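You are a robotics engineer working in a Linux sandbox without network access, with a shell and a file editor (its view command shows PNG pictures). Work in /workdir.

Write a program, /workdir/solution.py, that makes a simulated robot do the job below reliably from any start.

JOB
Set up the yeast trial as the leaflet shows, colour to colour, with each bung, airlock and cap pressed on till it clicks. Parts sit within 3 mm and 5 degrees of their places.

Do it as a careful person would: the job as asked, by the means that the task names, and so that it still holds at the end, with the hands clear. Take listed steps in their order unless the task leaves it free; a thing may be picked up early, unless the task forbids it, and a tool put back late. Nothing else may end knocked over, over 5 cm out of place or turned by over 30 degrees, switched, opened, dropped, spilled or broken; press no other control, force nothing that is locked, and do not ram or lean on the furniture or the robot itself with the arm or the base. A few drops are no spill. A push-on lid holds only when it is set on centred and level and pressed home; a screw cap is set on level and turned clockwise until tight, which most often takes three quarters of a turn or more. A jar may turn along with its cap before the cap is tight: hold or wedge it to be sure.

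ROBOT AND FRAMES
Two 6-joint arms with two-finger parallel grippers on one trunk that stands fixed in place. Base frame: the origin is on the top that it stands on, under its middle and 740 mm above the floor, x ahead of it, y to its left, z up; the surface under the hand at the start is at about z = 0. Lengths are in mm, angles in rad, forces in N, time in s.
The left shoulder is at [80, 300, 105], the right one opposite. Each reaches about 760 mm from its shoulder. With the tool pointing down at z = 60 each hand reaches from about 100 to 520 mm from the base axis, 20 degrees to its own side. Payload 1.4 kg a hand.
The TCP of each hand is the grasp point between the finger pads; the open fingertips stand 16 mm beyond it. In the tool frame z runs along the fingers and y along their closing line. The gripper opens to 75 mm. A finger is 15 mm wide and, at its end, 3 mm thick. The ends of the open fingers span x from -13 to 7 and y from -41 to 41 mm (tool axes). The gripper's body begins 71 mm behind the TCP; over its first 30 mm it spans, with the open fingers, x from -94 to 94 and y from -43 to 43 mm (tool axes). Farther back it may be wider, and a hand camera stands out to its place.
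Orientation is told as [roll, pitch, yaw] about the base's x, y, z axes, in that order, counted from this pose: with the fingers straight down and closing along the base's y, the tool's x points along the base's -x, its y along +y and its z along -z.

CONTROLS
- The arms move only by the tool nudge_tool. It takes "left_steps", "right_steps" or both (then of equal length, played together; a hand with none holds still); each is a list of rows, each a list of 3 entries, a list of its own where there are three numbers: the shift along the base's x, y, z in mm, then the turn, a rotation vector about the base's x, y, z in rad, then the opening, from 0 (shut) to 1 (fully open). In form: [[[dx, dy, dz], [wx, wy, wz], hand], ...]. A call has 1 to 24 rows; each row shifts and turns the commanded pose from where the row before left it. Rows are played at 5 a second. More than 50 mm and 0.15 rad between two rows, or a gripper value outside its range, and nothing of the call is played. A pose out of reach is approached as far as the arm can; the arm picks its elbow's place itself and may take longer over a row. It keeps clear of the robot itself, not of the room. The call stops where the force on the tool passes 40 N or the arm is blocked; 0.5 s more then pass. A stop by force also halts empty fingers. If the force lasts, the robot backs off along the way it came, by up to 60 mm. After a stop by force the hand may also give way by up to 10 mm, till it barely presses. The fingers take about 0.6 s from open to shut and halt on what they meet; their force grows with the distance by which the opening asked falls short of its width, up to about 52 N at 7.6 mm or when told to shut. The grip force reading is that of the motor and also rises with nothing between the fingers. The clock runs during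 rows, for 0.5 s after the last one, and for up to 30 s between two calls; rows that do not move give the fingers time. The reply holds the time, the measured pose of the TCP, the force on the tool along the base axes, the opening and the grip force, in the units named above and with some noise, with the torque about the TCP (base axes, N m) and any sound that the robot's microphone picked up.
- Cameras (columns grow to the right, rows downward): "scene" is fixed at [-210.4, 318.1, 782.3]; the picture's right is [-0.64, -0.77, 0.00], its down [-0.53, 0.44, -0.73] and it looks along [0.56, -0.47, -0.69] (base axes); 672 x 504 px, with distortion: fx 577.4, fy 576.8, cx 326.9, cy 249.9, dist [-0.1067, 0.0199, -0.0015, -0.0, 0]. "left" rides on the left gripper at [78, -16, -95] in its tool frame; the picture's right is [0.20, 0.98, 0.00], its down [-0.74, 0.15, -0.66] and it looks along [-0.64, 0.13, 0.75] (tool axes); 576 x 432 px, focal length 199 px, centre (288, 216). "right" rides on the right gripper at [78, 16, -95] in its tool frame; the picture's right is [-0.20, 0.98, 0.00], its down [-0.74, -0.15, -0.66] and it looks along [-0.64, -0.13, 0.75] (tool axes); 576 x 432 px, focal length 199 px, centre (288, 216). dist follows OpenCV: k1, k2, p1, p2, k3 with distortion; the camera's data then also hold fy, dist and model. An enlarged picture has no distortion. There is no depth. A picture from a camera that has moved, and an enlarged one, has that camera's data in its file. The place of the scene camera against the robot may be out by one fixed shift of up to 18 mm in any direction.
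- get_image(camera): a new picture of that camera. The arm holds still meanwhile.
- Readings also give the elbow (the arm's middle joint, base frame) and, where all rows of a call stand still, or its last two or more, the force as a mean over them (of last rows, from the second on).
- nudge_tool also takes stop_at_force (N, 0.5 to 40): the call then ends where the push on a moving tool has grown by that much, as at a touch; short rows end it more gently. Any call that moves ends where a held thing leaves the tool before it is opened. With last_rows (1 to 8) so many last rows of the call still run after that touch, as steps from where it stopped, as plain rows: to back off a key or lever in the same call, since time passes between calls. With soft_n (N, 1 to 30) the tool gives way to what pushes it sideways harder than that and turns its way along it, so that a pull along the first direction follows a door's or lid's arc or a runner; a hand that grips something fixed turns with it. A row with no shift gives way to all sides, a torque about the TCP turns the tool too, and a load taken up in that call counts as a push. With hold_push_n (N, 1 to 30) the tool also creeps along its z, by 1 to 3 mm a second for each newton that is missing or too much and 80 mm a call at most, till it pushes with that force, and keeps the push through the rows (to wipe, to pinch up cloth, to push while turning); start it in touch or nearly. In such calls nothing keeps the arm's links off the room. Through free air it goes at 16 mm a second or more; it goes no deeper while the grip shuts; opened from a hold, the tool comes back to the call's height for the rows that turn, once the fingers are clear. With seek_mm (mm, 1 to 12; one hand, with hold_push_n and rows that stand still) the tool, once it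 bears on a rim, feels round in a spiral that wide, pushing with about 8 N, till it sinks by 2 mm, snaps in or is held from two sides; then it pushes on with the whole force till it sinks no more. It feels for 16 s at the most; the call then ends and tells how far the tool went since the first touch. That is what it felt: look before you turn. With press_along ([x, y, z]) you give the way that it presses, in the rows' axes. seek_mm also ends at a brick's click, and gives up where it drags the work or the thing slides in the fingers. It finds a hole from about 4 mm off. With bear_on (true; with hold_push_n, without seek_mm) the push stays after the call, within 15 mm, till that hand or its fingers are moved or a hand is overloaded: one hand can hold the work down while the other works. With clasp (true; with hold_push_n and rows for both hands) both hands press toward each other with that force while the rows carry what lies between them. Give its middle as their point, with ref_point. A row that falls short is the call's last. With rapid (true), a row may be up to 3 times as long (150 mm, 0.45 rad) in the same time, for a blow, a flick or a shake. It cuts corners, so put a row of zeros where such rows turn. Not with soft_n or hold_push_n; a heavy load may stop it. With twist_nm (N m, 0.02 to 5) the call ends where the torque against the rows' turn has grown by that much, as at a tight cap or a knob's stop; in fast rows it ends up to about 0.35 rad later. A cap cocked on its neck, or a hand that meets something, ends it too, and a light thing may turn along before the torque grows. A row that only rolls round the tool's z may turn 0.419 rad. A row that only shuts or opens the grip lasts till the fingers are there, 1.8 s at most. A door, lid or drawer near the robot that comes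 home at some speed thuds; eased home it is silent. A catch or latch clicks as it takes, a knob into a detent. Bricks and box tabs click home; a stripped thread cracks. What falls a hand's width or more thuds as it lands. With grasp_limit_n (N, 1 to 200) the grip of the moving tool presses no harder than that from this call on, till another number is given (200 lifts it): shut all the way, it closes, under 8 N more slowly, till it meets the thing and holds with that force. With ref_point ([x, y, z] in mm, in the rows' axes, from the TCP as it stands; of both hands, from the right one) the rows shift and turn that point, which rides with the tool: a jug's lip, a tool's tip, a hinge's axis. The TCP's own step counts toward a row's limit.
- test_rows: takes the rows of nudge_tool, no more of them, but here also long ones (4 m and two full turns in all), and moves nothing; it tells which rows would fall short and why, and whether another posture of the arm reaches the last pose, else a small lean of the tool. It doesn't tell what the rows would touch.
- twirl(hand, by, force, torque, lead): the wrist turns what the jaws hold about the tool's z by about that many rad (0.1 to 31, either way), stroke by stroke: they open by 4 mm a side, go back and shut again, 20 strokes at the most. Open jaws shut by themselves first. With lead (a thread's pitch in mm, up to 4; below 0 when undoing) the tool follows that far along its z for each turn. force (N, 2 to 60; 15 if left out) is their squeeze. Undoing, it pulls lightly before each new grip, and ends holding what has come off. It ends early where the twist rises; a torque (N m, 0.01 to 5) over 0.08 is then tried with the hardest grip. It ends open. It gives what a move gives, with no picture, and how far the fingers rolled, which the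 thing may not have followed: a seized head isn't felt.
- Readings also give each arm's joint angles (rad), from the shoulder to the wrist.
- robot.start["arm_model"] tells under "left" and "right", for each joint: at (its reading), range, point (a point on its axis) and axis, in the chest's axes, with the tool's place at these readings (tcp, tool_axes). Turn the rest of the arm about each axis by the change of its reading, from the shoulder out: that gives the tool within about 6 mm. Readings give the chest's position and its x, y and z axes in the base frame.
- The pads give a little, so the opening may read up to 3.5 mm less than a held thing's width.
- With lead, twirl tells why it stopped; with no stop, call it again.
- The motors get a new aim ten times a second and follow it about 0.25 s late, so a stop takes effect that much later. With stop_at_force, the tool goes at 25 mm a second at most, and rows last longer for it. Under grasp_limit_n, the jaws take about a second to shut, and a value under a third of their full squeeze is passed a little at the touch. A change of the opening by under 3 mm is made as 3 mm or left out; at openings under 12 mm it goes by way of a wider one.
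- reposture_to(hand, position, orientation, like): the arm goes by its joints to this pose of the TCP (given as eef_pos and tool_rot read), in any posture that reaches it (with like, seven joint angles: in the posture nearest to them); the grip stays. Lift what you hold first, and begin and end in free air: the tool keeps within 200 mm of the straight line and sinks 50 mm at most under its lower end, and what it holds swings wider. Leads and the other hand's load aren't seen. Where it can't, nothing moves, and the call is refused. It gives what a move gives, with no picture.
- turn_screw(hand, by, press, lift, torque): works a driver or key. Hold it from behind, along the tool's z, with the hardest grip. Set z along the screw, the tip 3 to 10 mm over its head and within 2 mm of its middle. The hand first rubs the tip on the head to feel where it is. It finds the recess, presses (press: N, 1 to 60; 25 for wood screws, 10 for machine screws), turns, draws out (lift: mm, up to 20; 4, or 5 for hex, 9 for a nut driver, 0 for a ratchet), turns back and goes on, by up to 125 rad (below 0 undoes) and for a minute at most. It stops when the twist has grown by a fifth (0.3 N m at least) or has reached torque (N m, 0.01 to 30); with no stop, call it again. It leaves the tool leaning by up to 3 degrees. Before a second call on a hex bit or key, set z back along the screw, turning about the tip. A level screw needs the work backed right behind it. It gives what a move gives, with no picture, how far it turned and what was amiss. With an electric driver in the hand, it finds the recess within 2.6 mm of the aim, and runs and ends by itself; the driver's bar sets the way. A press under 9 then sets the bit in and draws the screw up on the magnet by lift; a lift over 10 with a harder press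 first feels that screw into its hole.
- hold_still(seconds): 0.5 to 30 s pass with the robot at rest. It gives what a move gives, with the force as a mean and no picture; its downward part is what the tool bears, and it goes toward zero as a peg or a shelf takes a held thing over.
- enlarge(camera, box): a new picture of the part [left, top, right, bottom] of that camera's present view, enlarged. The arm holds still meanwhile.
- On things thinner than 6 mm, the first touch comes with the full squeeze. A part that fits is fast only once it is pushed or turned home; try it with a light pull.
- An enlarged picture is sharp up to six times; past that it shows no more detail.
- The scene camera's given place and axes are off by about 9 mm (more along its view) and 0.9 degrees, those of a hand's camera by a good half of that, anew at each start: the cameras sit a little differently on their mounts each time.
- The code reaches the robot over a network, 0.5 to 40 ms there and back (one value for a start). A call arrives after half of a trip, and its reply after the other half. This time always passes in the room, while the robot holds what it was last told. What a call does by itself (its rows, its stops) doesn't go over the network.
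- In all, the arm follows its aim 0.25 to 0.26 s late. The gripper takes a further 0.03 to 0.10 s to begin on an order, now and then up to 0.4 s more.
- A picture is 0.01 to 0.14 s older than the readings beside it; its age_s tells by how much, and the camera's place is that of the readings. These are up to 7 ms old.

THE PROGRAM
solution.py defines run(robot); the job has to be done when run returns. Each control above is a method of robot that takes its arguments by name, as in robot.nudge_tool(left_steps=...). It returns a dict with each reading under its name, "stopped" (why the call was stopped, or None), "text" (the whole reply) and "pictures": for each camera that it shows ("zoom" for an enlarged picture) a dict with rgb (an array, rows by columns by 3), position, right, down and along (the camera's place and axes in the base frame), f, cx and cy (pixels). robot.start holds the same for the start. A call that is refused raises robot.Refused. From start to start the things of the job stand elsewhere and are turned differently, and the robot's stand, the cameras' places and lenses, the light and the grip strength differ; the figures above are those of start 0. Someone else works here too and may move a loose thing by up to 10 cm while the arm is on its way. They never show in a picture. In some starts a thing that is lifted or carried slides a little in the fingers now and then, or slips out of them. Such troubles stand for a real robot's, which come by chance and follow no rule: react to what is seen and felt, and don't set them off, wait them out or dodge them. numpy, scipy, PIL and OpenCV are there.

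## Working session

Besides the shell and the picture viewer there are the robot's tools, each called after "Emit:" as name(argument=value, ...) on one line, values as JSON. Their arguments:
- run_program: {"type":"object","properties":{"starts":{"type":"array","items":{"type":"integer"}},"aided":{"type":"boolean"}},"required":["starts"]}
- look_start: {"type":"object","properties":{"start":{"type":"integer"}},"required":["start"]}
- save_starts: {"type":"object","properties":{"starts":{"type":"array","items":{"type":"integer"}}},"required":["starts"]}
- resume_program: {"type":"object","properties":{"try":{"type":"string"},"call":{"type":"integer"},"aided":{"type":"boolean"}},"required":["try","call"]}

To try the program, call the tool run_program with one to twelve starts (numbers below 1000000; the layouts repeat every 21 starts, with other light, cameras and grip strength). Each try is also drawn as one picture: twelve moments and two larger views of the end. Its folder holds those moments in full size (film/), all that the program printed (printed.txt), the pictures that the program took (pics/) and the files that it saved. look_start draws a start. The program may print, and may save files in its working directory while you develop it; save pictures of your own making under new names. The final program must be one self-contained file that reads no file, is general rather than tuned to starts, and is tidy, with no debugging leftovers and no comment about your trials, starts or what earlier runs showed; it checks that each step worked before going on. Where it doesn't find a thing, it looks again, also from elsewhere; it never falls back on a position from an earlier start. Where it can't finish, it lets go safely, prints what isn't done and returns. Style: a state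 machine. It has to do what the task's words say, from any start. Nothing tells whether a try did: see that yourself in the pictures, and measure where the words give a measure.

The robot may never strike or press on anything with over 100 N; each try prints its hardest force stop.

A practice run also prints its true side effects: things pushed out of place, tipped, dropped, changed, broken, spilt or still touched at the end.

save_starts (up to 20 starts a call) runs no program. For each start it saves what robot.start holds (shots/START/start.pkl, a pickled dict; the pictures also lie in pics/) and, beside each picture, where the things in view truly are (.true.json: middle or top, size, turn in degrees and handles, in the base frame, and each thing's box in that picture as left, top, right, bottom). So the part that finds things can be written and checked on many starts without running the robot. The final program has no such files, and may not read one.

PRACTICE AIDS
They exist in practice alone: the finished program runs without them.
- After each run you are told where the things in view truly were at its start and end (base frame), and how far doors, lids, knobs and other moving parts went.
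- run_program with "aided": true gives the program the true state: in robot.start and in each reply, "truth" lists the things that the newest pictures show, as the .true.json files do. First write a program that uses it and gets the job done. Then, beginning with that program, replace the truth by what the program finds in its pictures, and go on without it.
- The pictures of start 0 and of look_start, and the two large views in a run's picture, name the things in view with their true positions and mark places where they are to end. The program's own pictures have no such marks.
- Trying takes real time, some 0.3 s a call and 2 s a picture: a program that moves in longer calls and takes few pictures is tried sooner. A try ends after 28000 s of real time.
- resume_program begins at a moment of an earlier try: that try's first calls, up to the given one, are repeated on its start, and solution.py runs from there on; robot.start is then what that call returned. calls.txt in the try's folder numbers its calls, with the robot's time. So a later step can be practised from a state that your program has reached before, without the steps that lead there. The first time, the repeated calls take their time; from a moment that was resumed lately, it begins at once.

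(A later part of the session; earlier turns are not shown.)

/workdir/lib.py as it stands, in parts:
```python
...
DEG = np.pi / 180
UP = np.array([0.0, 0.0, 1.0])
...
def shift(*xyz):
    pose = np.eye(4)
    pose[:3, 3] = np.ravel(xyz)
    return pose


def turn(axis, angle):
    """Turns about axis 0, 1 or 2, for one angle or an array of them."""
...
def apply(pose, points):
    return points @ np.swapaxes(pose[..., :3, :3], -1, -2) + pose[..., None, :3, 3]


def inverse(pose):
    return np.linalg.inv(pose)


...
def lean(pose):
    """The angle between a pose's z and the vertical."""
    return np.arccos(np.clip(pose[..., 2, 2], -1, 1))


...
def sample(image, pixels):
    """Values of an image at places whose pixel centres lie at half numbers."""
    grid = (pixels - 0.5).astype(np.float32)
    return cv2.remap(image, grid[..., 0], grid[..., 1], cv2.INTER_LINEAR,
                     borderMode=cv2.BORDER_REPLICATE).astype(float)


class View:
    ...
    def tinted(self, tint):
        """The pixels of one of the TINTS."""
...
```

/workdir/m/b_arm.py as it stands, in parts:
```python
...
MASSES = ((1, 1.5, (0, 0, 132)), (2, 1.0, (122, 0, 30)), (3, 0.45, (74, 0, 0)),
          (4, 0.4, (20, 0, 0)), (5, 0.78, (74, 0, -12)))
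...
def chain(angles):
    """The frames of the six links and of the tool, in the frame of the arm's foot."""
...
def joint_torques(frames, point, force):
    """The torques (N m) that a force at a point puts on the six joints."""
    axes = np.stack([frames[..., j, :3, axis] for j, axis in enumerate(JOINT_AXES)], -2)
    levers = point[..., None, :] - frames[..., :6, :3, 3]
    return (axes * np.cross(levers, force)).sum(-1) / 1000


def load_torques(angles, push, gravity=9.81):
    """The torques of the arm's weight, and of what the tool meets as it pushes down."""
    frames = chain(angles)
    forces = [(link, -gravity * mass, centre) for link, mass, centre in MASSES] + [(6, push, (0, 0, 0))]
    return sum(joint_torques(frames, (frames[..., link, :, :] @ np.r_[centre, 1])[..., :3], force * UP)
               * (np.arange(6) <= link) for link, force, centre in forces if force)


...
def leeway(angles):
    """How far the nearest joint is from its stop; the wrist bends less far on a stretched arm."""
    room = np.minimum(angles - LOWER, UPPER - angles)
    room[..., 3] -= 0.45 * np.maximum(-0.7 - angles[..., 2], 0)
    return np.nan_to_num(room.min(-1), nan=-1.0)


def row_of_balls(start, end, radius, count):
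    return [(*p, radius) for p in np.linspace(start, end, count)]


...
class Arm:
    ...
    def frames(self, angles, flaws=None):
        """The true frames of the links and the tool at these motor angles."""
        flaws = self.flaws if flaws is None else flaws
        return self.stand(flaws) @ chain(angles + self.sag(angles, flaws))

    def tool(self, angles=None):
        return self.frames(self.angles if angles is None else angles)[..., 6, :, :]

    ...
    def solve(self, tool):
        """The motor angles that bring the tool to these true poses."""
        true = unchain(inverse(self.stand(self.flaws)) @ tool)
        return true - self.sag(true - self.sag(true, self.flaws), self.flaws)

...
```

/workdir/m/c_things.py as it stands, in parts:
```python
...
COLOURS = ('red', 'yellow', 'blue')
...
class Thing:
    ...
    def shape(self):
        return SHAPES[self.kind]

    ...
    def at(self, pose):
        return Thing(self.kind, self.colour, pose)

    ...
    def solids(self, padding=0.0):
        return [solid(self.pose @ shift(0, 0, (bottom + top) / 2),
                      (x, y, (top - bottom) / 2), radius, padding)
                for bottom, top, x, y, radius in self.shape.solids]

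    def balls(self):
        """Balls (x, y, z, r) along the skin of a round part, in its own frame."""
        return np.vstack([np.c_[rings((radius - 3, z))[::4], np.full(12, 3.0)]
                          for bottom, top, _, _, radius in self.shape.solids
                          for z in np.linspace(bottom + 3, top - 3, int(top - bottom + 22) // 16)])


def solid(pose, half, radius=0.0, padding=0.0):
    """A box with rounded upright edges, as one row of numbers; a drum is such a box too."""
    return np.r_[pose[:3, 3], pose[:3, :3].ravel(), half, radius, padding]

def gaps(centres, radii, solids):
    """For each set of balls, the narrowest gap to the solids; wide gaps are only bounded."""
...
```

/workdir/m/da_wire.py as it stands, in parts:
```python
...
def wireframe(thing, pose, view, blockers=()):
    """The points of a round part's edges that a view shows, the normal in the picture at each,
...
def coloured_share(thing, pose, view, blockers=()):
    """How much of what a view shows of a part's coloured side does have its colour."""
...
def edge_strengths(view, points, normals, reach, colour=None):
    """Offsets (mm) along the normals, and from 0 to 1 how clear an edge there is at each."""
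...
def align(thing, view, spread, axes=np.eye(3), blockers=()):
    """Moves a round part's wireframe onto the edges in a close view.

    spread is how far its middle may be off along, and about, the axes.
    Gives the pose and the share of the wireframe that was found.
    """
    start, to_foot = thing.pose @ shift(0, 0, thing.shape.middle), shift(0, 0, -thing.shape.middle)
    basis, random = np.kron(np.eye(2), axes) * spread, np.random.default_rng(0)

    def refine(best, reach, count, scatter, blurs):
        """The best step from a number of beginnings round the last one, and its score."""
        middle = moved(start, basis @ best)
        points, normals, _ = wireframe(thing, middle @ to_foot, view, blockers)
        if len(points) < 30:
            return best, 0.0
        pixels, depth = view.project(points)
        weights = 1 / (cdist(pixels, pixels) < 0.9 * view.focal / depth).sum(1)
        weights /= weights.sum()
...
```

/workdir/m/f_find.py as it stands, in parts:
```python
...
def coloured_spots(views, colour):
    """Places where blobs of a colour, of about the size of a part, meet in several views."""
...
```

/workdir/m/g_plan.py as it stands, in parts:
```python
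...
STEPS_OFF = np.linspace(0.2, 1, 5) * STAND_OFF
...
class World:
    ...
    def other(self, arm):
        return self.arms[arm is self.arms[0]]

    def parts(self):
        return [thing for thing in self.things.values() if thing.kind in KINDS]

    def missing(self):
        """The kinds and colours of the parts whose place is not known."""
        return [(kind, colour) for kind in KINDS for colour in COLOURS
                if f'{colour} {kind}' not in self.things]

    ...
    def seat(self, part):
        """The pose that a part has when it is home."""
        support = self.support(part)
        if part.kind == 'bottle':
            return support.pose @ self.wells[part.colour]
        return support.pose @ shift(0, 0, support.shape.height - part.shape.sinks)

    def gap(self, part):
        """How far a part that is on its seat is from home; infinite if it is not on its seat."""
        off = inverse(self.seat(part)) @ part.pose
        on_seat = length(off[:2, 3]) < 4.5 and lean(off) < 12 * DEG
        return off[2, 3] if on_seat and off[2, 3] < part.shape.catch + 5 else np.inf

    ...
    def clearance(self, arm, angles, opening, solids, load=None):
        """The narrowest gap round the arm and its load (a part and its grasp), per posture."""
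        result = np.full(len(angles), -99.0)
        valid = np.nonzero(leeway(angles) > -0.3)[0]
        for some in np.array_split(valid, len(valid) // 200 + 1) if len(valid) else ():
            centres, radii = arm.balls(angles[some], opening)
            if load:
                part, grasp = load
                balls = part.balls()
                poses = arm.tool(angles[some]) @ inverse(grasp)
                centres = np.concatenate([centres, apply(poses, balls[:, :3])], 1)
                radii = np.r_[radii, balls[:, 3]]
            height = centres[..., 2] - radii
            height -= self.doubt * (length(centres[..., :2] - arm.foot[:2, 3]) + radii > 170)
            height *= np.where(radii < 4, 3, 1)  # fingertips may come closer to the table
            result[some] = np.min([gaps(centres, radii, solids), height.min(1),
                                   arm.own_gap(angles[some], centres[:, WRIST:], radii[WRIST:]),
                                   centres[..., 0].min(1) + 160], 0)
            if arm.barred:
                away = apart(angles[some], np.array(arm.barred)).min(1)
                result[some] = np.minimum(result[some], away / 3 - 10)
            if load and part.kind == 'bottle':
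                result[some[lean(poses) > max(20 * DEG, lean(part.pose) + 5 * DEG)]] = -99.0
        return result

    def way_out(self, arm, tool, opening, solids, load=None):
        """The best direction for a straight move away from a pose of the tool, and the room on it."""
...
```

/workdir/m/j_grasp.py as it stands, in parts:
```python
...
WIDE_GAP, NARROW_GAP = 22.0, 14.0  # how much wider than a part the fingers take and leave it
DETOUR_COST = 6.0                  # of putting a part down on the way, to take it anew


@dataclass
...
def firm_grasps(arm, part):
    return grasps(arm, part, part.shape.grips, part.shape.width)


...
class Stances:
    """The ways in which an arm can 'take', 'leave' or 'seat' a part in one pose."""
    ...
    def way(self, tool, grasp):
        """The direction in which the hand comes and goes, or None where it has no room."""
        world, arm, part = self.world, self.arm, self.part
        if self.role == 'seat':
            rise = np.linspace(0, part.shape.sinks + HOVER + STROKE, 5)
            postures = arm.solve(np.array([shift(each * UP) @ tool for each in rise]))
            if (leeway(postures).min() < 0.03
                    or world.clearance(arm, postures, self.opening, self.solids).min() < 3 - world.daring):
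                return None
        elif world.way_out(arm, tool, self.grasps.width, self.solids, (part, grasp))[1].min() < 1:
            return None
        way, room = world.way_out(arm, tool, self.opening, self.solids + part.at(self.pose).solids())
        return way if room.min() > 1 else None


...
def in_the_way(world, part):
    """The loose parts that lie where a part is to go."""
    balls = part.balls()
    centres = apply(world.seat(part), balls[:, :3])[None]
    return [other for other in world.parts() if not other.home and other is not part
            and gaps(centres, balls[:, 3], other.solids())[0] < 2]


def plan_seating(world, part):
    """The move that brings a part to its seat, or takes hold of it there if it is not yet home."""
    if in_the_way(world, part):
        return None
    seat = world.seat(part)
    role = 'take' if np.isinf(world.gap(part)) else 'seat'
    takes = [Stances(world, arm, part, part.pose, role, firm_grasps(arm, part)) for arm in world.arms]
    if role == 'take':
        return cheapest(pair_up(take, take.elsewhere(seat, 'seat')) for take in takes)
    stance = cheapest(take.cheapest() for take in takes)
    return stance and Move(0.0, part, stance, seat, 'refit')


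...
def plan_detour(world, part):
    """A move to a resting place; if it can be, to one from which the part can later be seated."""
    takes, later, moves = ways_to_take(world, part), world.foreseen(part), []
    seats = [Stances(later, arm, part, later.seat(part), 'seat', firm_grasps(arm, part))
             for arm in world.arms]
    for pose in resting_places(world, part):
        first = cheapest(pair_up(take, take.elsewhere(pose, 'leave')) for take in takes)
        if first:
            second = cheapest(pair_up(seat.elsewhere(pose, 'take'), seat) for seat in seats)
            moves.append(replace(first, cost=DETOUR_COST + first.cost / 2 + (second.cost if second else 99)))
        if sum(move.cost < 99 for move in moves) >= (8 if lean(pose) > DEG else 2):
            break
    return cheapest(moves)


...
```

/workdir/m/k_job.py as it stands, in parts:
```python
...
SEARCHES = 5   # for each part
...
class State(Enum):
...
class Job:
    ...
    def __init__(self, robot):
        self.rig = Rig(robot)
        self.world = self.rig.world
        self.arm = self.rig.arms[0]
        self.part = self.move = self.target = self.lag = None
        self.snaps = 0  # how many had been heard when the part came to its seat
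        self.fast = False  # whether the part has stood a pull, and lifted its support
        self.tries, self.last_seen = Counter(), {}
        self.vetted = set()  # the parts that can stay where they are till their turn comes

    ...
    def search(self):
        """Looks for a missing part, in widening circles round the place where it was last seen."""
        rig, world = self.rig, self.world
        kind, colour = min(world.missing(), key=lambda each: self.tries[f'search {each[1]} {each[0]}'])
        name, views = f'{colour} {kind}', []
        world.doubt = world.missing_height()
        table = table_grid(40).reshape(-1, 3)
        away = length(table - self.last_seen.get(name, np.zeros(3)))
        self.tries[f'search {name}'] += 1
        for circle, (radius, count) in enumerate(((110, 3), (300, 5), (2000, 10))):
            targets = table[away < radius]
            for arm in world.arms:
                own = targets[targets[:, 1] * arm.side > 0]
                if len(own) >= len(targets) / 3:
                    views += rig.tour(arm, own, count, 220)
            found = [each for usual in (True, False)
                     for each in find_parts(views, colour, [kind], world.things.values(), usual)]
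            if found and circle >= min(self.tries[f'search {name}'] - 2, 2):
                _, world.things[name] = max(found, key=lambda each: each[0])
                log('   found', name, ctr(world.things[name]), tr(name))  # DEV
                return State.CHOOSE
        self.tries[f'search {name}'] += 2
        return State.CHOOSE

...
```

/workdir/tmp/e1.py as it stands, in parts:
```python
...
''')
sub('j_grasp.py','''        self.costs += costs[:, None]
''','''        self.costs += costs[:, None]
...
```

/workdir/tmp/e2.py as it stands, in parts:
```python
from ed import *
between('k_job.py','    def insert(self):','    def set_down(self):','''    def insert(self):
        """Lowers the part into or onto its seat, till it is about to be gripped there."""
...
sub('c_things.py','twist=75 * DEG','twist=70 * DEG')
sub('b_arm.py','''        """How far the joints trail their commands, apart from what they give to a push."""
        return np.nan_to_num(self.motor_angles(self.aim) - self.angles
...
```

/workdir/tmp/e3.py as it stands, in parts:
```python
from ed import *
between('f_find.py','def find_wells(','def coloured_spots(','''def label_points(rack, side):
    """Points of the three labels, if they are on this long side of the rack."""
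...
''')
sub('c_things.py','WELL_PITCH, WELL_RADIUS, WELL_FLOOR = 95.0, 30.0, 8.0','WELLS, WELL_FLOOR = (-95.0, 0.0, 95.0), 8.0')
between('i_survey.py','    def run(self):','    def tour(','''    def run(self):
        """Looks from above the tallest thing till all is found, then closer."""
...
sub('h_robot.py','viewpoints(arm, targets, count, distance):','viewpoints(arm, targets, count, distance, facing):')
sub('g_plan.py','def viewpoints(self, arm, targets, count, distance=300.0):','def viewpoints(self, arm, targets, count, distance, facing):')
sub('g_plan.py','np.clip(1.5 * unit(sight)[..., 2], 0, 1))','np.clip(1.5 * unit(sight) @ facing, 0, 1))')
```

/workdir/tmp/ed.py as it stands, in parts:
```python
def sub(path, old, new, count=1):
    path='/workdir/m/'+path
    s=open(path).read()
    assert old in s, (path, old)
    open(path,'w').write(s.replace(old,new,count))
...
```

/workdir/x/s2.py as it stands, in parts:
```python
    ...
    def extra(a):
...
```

```bash
cd /workdir; cat > build.py <<'E'
"""build.py [final] extra...  -> solution.py (or lib.py)"""
import sys,glob,re
args=sys.argv[1:]
src='\n\n\n'.join(open(f).read().strip('\n') for f in sorted(glob.glob('/workdir/m/[a-y]*_*.py')))+'\n'
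open('/workdir/lib.py','w').write(src)
if args and args[0]=='final':
    src='\n'.join(l for l in src.split('\n') if not l.rstrip().endswith('# DEV')).rstrip()+'\n'
    open('/workdir/solution.py','w').write(src)
elif args:
    open('/workdir/solution.py','w').write(src+''.join(open(a).read() for a in args))
E
python3 build.py final; python3 tmp/lint.py 100 | cut -c1-135
```

```text
2308 lines
long Counter({102: 14, 104: 12, 100: 8, 108: 2, 106: 1, 110: 1})
never read ['_', '__init__', '__str__', 'approach', 'carry', 'check', 'choose', 'finish', 'grip', 'insert', 'let_go', 'lift', 'line_up'
undefined {'refusal', 'trouble'}
173 104     forces = [(link, -gravity * mass, centre) for link, mass, centre in MASSES] + [(6, push, (0, 0, 0))]
174 103     return sum(joint_torques(frames, (frames[..., link, :, :] @ np.r_[centre, 1])[..., :3], force * UP)
202 104     edges = row_of_balls((3, 8, -22), (3, 25, -56), 5, 4) + row_of_balls((3, 4, -22), (3, 4, -56), 4, 4)
335 101     return np.array(list(itertools.product((-long / 2, long / 2), (-wide / 2, wide / 2), (0, high))))
690 104         seen &= np.abs((points - thing.at(pose).middle) @ view.arm.tool()[:3, 1]) < view.opening / 2 - 1
746 109         offsets, strengths = edge_strengths(view, points, normals, reach, thing.shape.plain and thing.colour)
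752 104             nearest, worth = (strengths * offsets) @ bell / mass, np.minimum(mass, 1) * weights[:, None]
1014 103                 votes[k] += [(seen * sample(view.tinted(colour), pixels)).mean() for colour in COLOURS]
1015 105         readings += [(votes[range(3), order].sum(), order) for order in itertools.permutations(range(3))]
1065 103             pose = shift(spot) @ turn(2, yaw * DEG) @ turn(1, angle * DEG) @ shift(0, 0, -shape.middle)
1082 102             total += np.clip((grey[1:3].max() - grey[[0, 3]].mean()) / (grey.mean() + 10), -0.1, 0.25)
1129 104     spots = [spot for spot in coloured_spots(views, colour) if gaps(spot[None, None], 0, solids)[0] > 6]
1240 102         """The best direction for a straight move away from a pose of the tool, and the room on it."""
1244 101             if gaps(apply(tool @ inverse(load[1]), balls[:, :3])[None], balls[:, 3], solids)[0] < -3:
1246 104         postures = arm.solve(np.array([shift(way * step) @ tool for way in ways for step in STEPS_OFF]))
1279 102                 some, shares = clear & (spans > 14 * count), (np.arange(count)[:, None] + 0.5) / count
1299 103                 tree += [tree[parent] + [node] for parent, node in zip(parents[joined], nodes[joined])]
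1306 104                 return min((trees[0][i] + trees[1][k][::-1] for i, k in pairs), key=cost)[1:-1] + [goal]
1602 104             thing.pose = shift(apply(correction, thing.pose[:3, 3])[0] - thing.pose[:3, 3]) @ thing.pose
1616 101     """Poses of the tool in a part's frame: before the fingers shut, and once they have turned it."""
1681 103         self.costs[valid] = (np.interp(room, (-1, 3, 6, 12, 25), (12, 3.3, 1.7, 0.8, 0.4), left=np.inf)
1692 101         """The stances in another pose of the part, with those grasps that are of use in this one."""
1724 107                     or world.clearance(arm, postures, self.opening, self.solids).min() < 3 - world.daring):
1728 101         way, room = world.way_out(arm, tool, self.opening, self.solids + part.at(self.pose).solids())
1769 103     for allowed, ideal, count in ((between, (300, 0, 0), 8), (~between & (gain > 50), part.middle, 4)):
1790 105             pose = shift(spot) @ turn(2, yaw * DEG) @ turn(1, tilt) @ shift(0, 0, -part.shape.height / 2)
1808 102     takes = [Stances(world, arm, part, part.pose, role, firm_grasps(arm, part)) for arm in world.arms]
1817 104     takes = [Stances(world, arm, part, part.pose, 'take', firm_grasps(arm, part)) for arm in world.arms]
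1834 109             moves.append(replace(first, cost=DETOUR_COST + first.cost / 2 + (second.cost if second else 99)))
1960 111         colour, in_sight = coloured_share(part, pose, view, blockers), wireframe(part, pose, view, blockers)[2]
2000 101         """How far the held part is off its seat's axis, with two degrees counted as a millimetre."""
2023 105         """Takes the hand straight away, as far as it has this room. Tells whether nothing held it up."""
2063 101         if any(self.tries[f'search {colour} {kind}'] < SEARCHES for kind, colour in world.missing()):
2083 103         usual = min(lean(planned), abs(lean(planned) - np.pi / 2 * (part.kind == 'airlock'))) < 3 * DEG
2178 101         """Twists the part to and fro half way in, so that it finds a turn in which it is gripped."""
2183 103         free = (leeway(postures) > 0.03) & (self.world.clearance(arm, postures, arm.width, solids) > 3)
2238 102         if arm.push or (arm.held and self.move.role != 'leave' and np.isfinite(self.world.gap(part))):
2274 103         kind, colour = min(world.missing(), key=lambda each: self.tries[f'search {each[1]} {each[0]}'])
```

```bash
cd /workdir; cat > tmp/e.py <<'E'
from ed import *
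sub('b_arm.py','''    frames = chain(angles)
    forces = [(link, -gravity * mass, centre) for link, mass, centre in MASSES] + [(6, push, (0, 0, 0))]
    return sum(joint_torques(frames, (frames[..., link, :, :] @ np.r_[centre, 1])[..., :3], force * UP)
               * (np.arange(6) <= link) for link, force, centre in forces if force)
''','''    frames, total = chain(angles), 0.0
    weights = [(link, -gravity * mass, centre) for link, mass, centre in MASSES if gravity]
    for link, force, centre in weights + [(6, push, (0, 0, 0))]:
        point = (frames[..., link, :, :] @ np.r_[centre, 1])[..., :3]
        total = total + joint_torques(frames, point, force * UP) * (np.arange(6) <= link)
    return total
''')
sub('b_arm.py','''    edges = row_of_balls((3, 8, -22), (3, 25, -56), 5, 4) + row_of_balls((3, 4, -22), (3, 4, -56), 4, 4)
    return np.array(balls + edges)
''','''    balls += row_of_balls((3, 8, -22), (3, 25, -56), 5, 4)
    return np.array(balls + row_of_balls((3, 4, -22), (3, 4, -56), 4, 4))
''')
sub('c_things.py','''    return np.array(list(itertools.product((-long / 2, long / 2), (-wide / 2, wide / 2), (0, high))))
''','''    return np.array(list(itertools.product((-0.5, 0.5), (-0.5, 0.5), (0, 1)))) * (long, wide, high)
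''')
sub('da_wire.py','''        seen &= np.abs((points - thing.at(pose).middle) @ view.arm.tool()[:3, 1]) < view.opening / 2 - 1
''','''        across = (points - thing.at(pose).middle) @ view.arm.tool()[:3, 1]
        seen &= np.abs(across) < view.opening / 2 - 1
''')
sub('da_wire.py','''        offsets, strengths = edge_strengths(view, points, normals, reach, thing.shape.plain and thing.colour)
''','''        offsets, strengths = edge_strengths(view, points, normals, reach, tint)
''')
sub('da_wire.py','''np.random.default_rng(0)
''','''np.random.default_rng(0)
    tint = thing.colour if thing.shape.plain else None
''')
sub('da_wire.py','''            nearest, worth = (strengths * offsets) @ bell / mass, np.minimum(mass, 1) * weights[:, None]
''','''            nearest = (strengths * offsets) @ bell / mass
            worth = np.minimum(mass, 1) * weights[:, None]
''')
sub('f_find.py','''                votes[k] += [(seen * sample(view.tinted(colour), pixels)).mean() for colour in COLOURS]
''','''                votes[k] += [(seen * sample(view.tinted(colour), pixels)).mean()
                             for colour in COLOURS]
''')
sub('f_find.py','''        readings += [(votes[range(3), order].sum(), order) for order in itertools.permutations(range(3))]
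''','''        readings += [(votes[range(3), order].sum(), order)
                     for order in itertools.permutations(range(3))]
''')
sub('f_find.py','''            pose = shift(spot) @ turn(2, yaw * DEG) @ turn(1, angle * DEG) @ shift(0, 0, -shape.middle)
''','''            attitude = turn(2, yaw * DEG) @ turn(1, angle * DEG)
            pose = shift(spot) @ attitude @ shift(0, 0, -shape.middle)
''')
sub('f_find.py','''            total += np.clip((grey[1:3].max() - grey[[0, 3]].mean()) / (grey.mean() + 10), -0.1, 0.25)
''','''            contrast = (grey[1:3].max() - grey[[0, 3]].mean()) / (grey.mean() + 10)
            total += np.clip(contrast, -0.1, 0.25)
''')
sub('f_find.py','''    spots = [spot for spot in coloured_spots(views, colour) if gaps(spot[None, None], 0, solids)[0] > 6]
''','''    spots = [spot for spot in coloured_spots(views, colour)
             if gaps(spot[None, None], 0, solids)[0] > 6]
''')
sub('g_plan.py','''"""The best direction for a straight move away from a pose of the tool, and the room on it."""''','''"""The best direction for a straight move away from a tool pose, and the room on it."""''')
sub('g_plan.py','''        if load:
            balls = load[0].balls()
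            if gaps(apply(tool @ inverse(load[1]), balls[:, :3])[None], balls[:, 3], solids)[0] < -3:
                ways, load = UP[None], None  # it sits in something
        postures = arm.solve(np.array([shift(way * step) @ tool for way in ways for step in STEPS_OFF]))
''','''        if load and load[0].at(tool @ inverse(load[1])).gap_to(solids) < -3:
            ways, load = UP[None], None  # it sits in something
        tools = np.array([shift(way * step) @ tool for way in ways for step in STEPS_OFF])
        postures = arm.solve(tools)
''')
sub('c_things.py','''int(top - bottom + 22) // 16)])
''','''int(top - bottom + 22) // 16)])

    def gap_to(self, solids):
        balls = self.balls()
        return gaps(apply(self.pose, balls[:, :3])[None], balls[:, 3], solids)[0]
''')
sub('j_grasp.py','''    balls = part.balls()
    centres = apply(world.seat(part), balls[:, :3])[None]
    return [other for other in world.parts() if not other.home and other is not part
            and gaps(centres, balls[:, 3], other.solids())[0] < 2]
''','''    seated = part.at(world.seat(part))
    return [other for other in world.parts()
            if not other.home and other is not part and seated.gap_to(other.solids()) < 2]
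''')
sub('g_plan.py','''                some, shares = clear & (spans > 14 * count), (np.arange(count)[:, None] + 0.5) / count
''','''                some = clear & (spans > 14 * count)
                shares = (np.arange(count)[:, None] + 0.5) / count
''')
sub('g_plan.py','''                tree += [tree[parent] + [node] for parent, node in zip(parents[joined], nodes[joined])]
''','''                tree += [tree[parents[k]] + [nodes[k]] for k in np.nonzero(joined)[0]]
''')
sub('g_plan.py','''                return min((trees[0][i] + trees[1][k][::-1] for i, k in pairs), key=cost)[1:-1] + [goal]
''','''                paths = [trees[0][i] + trees[1][k][::-1] for i, k in pairs]
                return min(paths, key=cost)[1:]
''')
sub('i_survey.py','''            thing.pose = shift(apply(correction, thing.pose[:3, 3])[0] - thing.pose[:3, 3]) @ thing.pose
''','''            foot = thing.pose[:3, 3]
            thing.pose = shift(apply(correction, foot)[0] - foot) @ thing.pose
''')
sub('j_grasp.py','''"""Poses of the tool in a part's frame: before the fingers shut, and once they have turned it."""''','''"""Tool poses in a part's frame: before the fingers shut, and once they have turned it."""''')
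sub('j_grasp.py','''        self.costs[valid] = (np.interp(room, (-1, 3, 6, 12, 25), (12, 3.3, 1.7, 0.8, 0.4), left=np.inf)
                             + 0.2 / leeway(angles) + 10 * slant[valid]
''','''        crowding = np.interp(room, (-1, 3, 6, 12, 25), (12, 3.3, 1.7, 0.8, 0.4), left=np.inf)
        self.costs[valid] = (crowding + 0.2 / leeway(angles) + 10 * slant[valid]
''')
sub('j_grasp.py','''"""The stances in another pose of the part, with those grasps that are of use in this one."""''','''"""The stances in another pose of the part, with the grasps that are of use in this one."""''')
sub('j_grasp.py','''            if (leeway(postures).min() < 0.03
                    or world.clearance(arm, postures, self.opening, self.solids).min() < 3 - world.daring):
                return None
''','''            room = world.clearance(arm, postures, self.opening, self.solids) + world.daring
            if leeway(postures).min() < 0.03 or room.min() < 3:
                return None
''')
sub('j_grasp.py','''        way, room = world.way_out(arm, tool, self.opening, self.solids + part.at(self.pose).solids())
''','''        solids = self.solids + part.at(self.pose).solids()
        way, room = world.way_out(arm, tool, self.opening, solids)
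''')
sub('j_grasp.py','''    for allowed, ideal, count in ((between, (300, 0, 0), 8), (~between & (gain > 50), part.middle, 4)):
''','''    nearer = ~between & (gain > 50)
    for allowed, ideal, count in ((between, (300, 0, 0), 8), (nearer, part.middle, 4)):
''')
sub('j_grasp.py','''            pose = shift(spot) @ turn(2, yaw * DEG) @ turn(1, tilt) @ shift(0, 0, -part.shape.height / 2)
''','''            attitude = turn(2, yaw * DEG) @ turn(1, tilt)
            pose = shift(spot) @ attitude @ shift(0, 0, -part.shape.height / 2)
''')
sub('j_grasp.py','''def plan_seating(world, part):
''','''def firm_stances(world, part, pose, role):
    """For each arm, the stances with a firm grasp of a part in a pose."""
    return [Stances(world, arm, part, pose, role, firm_grasps(arm, part)) for arm in world.arms]


def plan_seating(world, part):
''')
sub('j_grasp.py','''    takes = [Stances(world, arm, part, part.pose, role, firm_grasps(arm, part)) for arm in world.arms]
''','''    takes = firm_stances(world, part, part.pose, role)
''')
sub('j_grasp.py','''    takes = [Stances(world, arm, part, part.pose, 'take', firm_grasps(arm, part)) for arm in world.arms]
''','''    takes = firm_stances(world, part, part.pose, 'take')
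''')
sub('j_grasp.py','''    seats = [Stances(later, arm, part, later.seat(part), 'seat', firm_grasps(arm, part))
             for arm in world.arms]
''','''    seats = firm_stances(later, part, later.seat(part), 'seat')
''')
sub('j_grasp.py','''            moves.append(replace(first, cost=DETOUR_COST + first.cost / 2 + (second.cost if second else 99)))
        if sum(move.cost < 99 for move in moves) >= (8 if lean(pose) > DEG else 2):
''','''            rest = second.cost if second else DEAD_END_COST
            moves.append(replace(first, cost=DETOUR_COST + first.cost / 2 + rest))
        if sum(move.cost < DEAD_END_COST for move in moves) >= (8 if lean(pose) > DEG else 2):
''')
sub('j_grasp.py','''# of putting a part down on the way, to take it anew
''','''# of putting a part down on the way, to take it anew
DEAD_END_COST = 99.0               # of putting it where it cannot be seated from in one move
''')
sub('k_job.py','''        colour, in_sight = coloured_share(part, pose, view, blockers), wireframe(part, pose, view, blockers)[2]
''','''        colour = coloured_share(part, pose, view, blockers)
        *_, in_sight = wireframe(part, pose, view, blockers)
''')
sub('k_job.py','''"""How far the held part is off its seat's axis, with two degrees counted as a millimetre."""''','''"""How far the held part is off its seat's axis; two degrees count as a millimetre."""''')
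sub('k_job.py','''"""Takes the hand straight away, as far as it has this room. Tells whether nothing held it up."""''','''"""Backs the hand off as far as it has this room. Tells whether nothing stopped it."""''')
sub('k_job.py','''        if any(self.tries[f'search {colour} {kind}'] < SEARCHES for kind, colour in world.missing()):
''','''        if any(self.searches[each] < SEARCHES for each in world.missing()):
''')
sub('k_job.py','''        self.tries, self.last_seen = Counter(), {}
''','''        self.tries, self.searches, self.last_seen = Counter(), Counter(), {}
''')
sub('k_job.py','''        kind, colour = min(world.missing(), key=lambda each: self.tries[f'search {each[1]} {each[0]}'])
''','''        kind, colour = min(world.missing(), key=lambda each: self.searches[each])
''')
sub('k_job.py','''        self.tries[f'search {name}'] += 1
''','''        self.searches[kind, colour] += 1
''')
sub('k_job.py','''min(self.tries[f'search {name}'] - 2, 2)''','''min(self.searches[kind, colour] - 2, 2)''')
sub('k_job.py','''        self.tries[f'search {name}'] += 2
''','''        self.searches[kind, colour] += 2
''')
sub('k_job.py','''        usual = min(lean(planned), abs(lean(planned) - np.pi / 2 * (part.kind == 'airlock'))) < 3 * DEG
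''','''        lying = part.kind == 'airlock' and abs(lean(planned) - 90 * DEG) < 3 * DEG
        usual = lying or lean(planned) < 3 * DEG
''')
sub('k_job.py','''"""Twists the part to and fro half way in, so that it finds a turn in which it is gripped."""''','''"""Twists the part to and fro while it is half way in, so that it beds into its seat."""''')
sub('k_job.py','''        free = (leeway(postures) > 0.03) & (self.world.clearance(arm, postures, arm.width, solids) > 3)
        postures = postures[np.logical_and.accumulate(free)]
''','''        room = self.world.clearance(arm, postures, arm.width, solids)
        postures = postures[np.logical_and.accumulate((leeway(postures) > 0.03) & (room > 3))]
''')
sub('k_job.py','''        if arm.push or (arm.held and self.move.role != 'leave' and np.isfinite(self.world.gap(part))):
            return State.RELEASE
''','''        on_seat = arm.held and self.move.role != 'leave' and np.isfinite(self.world.gap(part))
        if arm.push or on_seat:
            return State.RELEASE
''')
E
PYTHONPATH=tmp python3 tmp/e.py; grep -n "search " m/k_job.py; python3 build.py final; python3 tmp/lint.py 100 | cut -c1-250; cat tmp/fake.py | head -70
```

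```text
2335 lines
long Counter()
never read ['_', '__init__', '__str__', 'approach', 'carry', 'check', 'choose', 'finish', 'grip', 'insert', 'let_go', 'lift', 'line_up', 'loosen', 'press', 'recover', 'release', 'set_down', 'survey']
undefined {'refusal', 'trouble'}
# logic test of the state machine: kinematic robot, stubbed sight, random faults
from w import *
import w,dv,io,contextlib,collections
G=Job.run.__globals__
def run(path,seed,p):
    rng=np.random.default_rng(seed);W=load_world(path);true={k:t.pose.copy() for k,t in W.things.items()};J=Job.__new__(Job);count=collections.Counter()
    class Robot:
        class Refused(Exception): pass
        pose={a.name:a.reading.copy() for a in W.arms};width={a.name:75. for a in W.arms};start={}
        def reply(s,stopped=None,text=''):
            r=dict(stopped=stopped,text=text,time_s=0,pictures={})
            for h,P in s.pose.items():
                r.update({h+'_eef_pos':P[:3,3],h+'_tool_rot':Rotation.from_matrix((P@inverse(FINGERS_DOWN))[:3,:3]).as_euler('xyz'),h+'_grip_width':s.width[h],h+'_ft_force':[0,0,0],h+'_moment':0,h+'_gripper_force':0})
            return r
        def test_rows(s,**k):
            n=len(list(k.values())[0]);assert 1<=n<=24
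            return dict(text='every row is in reach' if rng.random()>p/8 else 'right hand would fall short: row '+', '.join(map(str,range(rng.integers(n)+1,n+1)))+' (row 3: x)')
        def nudge_tool(s,**k):
            count['calls']+=1;h='left' if 'left_steps' in k else 'right';rows=k[h+'_steps'];arm=W.arms[h=='right'];stop=None;text=''
            assert 1<=len(rows)<=24
            if rng.random()<p/8: rows=rows[:rng.integers(len(rows))];stop='force'
            for d,r,o in rows:
                assert length(np.array(d))<=50 and length(np.array(r))<=.15 and 0<=o<=1,(d,r,o)
                s.pose[h]=moved(s.pose[h],np.r_[d,r])
                if o>0: s.width[h]=o*75
                elif s.width[h]>J.width+4: s.width[h]=J.width-1 if rng.random()>p else 0
            if arm.held and rng.random()<p/6: s.width[h]=0;stop='left the tool'
            if arm.push and rng.random()<.4: text='heard: snap'
            return s.reply(stop,text)
    R=Robot();rig=Rig.__new__(Rig);rig.robot,rig.arms,rig.world,rig.snaps=R,W.arms,W,0
    G['Rig']=lambda r:rig;Job.__init__(J,R)
    for a in W.arms: a.update(R.reply());a.aim=a.reading
    J.survey=lambda:State.CHOOSE;rig.look=lambda a:None
    def measure(part,*a,**k):
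        if part is not J.arm.held and not part.home and part.middle[2]<100: true[str(part)]=part.pose
        return Sighting.SEEN if rng.random()>p else rng.choice([Sighting.ABSENT,Sighting.HIDDEN])
    J.measure=measure
    G['find_parts']=lambda v,c,k,kn,u:[(1,Thing(k[0],c,true[f'{c} {k[0]}']))]*(rng.random()<.5)
    G['LOG']=[None,0,0];G['ctr']=G['tr']=lambda *a:'';G['log']=print;G['traceback']=traceback;G['save_state']=lambda *a:0;G['trace']=lambda *a:0
    buf=io.StringIO();t0=time.time()
    with contextlib.redirect_stdout(buf):
        try: J.run()
        except Exception: print('CRASH',traceback.format_exc())
    L=buf.getvalue();open(f'tmp/fake_{seed}.txt','w').write(L)
    tr_=collections.Counter(' '.join(x for x in l.split() if x not in COLOURS+KINDS+('left','right','TROUBLE','the')) for l in L.split('\n') if l.startswith('TROUBLE'))
    print(path[5:17],p,'home',sum(x.home for x in W.parts()),count['calls'],round(time.time()-t0),dict(tr_),L[L.find('CRASH'):][-500:] if 'CRASH' in L else '',flush=True)
if __name__=='__main__':
    for i,s in enumerate(sys.argv[2:]): run(glob.glob(f'runs/0[23]*_start{s}/state.pkl')[-1],int(s),float(sys.argv[1]))
```

```bash
cd /workdir; python3 build.py final; (time ./py tmp/fake.py 0.0 155 168) 2>&1 | tail -6 | cut -c1-400 & (time ./py tmp/fake.py 0.08 195 187) 2>&1 | tail -12 | cut -c1-700; wait; grep -n "DEV\|log(\|self.reply\|trace" solution.py | head
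```

```text
Traceback (most recent call last):
  File "/workdir/tmp/fake.py", line 48, in <module>
    for i,s in enumerate(sys.argv[2:]): run(glob.glob(f'runs/0[23]*_start{s}/state.pkl')[-1],int(s),float(sys.argv[1]))
                                            ~~~~~~~~~~~~~~~~~~~~~~~~~~~~~~~~~~~~~~~~~~~~^^^^
IndexError: list index out of range

real	0m0.533s
user	0m0.405s
sys	0m0.073s
032_start155 0.0 home 12 394 45 {} 
039_start168 0.0 home 12 313 32 {} 

real	1m17.760s
user	1m16.739s
sys	0m0.960s
909:        damping = 1e-7 + 1e-5 * np.trace(curvature, axis1=1, axis2=2)
924:    sure = (np.bincount(track, miss < 1) >= 3) & (np.trace(doubt, axis1=1, axis2=2) < 16)
```

```bash
cd /workdir; sed -i "s#runs/0\[23\]\*_start#runs/0[234]*_start#" tmp/fake.py; (./py tmp/fake.py 0.1 198 205) 2>&1 | tail -6 | cut -c1-800 & (./py tmp/fake.py 0.08 195 187) 2>&1 | tail -12 | cut -c1-800; wait; python3 build.py final; md5sum solution.py; python3 -c "print([(s,s%21) for s in (20,1009,1018,1027,1036,1045,1054,1063,1072,1081,1090,1099)])"
```

```text
040_start198 0.1 home 12 481 75 {'did not come away': 1, 'arm would fall short': 4, 'is not where it was': 1, 'lies askew in hand': 2} 
040_start205 0.1 home 11 686 92 {'is not where it was': 5, 'lies askew in hand': 3, 'fingers missed': 8, 'arm was stopped on its way': 1, 'arm would fall short': 1} 
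040_start195 0.08 home 12 721 86 {'arm would fall short': 10, 'fingers missed': 4, 'is not where it was': 4, 'arm was stopped on its way': 1, 'arm finds no free way': 1, 'is not between fingers': 1} 
039_start187 0.08 home 12 605 261 {'hand met something': 3, 'arm met something': 1, 'fingers missed': 4, 'arm would fall short': 4, 'is not where it was': 2, 'did not come away': 1} 
be802d844e4cf3e44d9e8ca60a9d2534  solution.py
[(20, 20), (1009, 1), (1018, 10), (1027, 19), (1036, 7), (1045, 16), (1054, 4), (1063, 13), (1072, 1), (1081, 10), (1090, 19), (1099, 7)]
```

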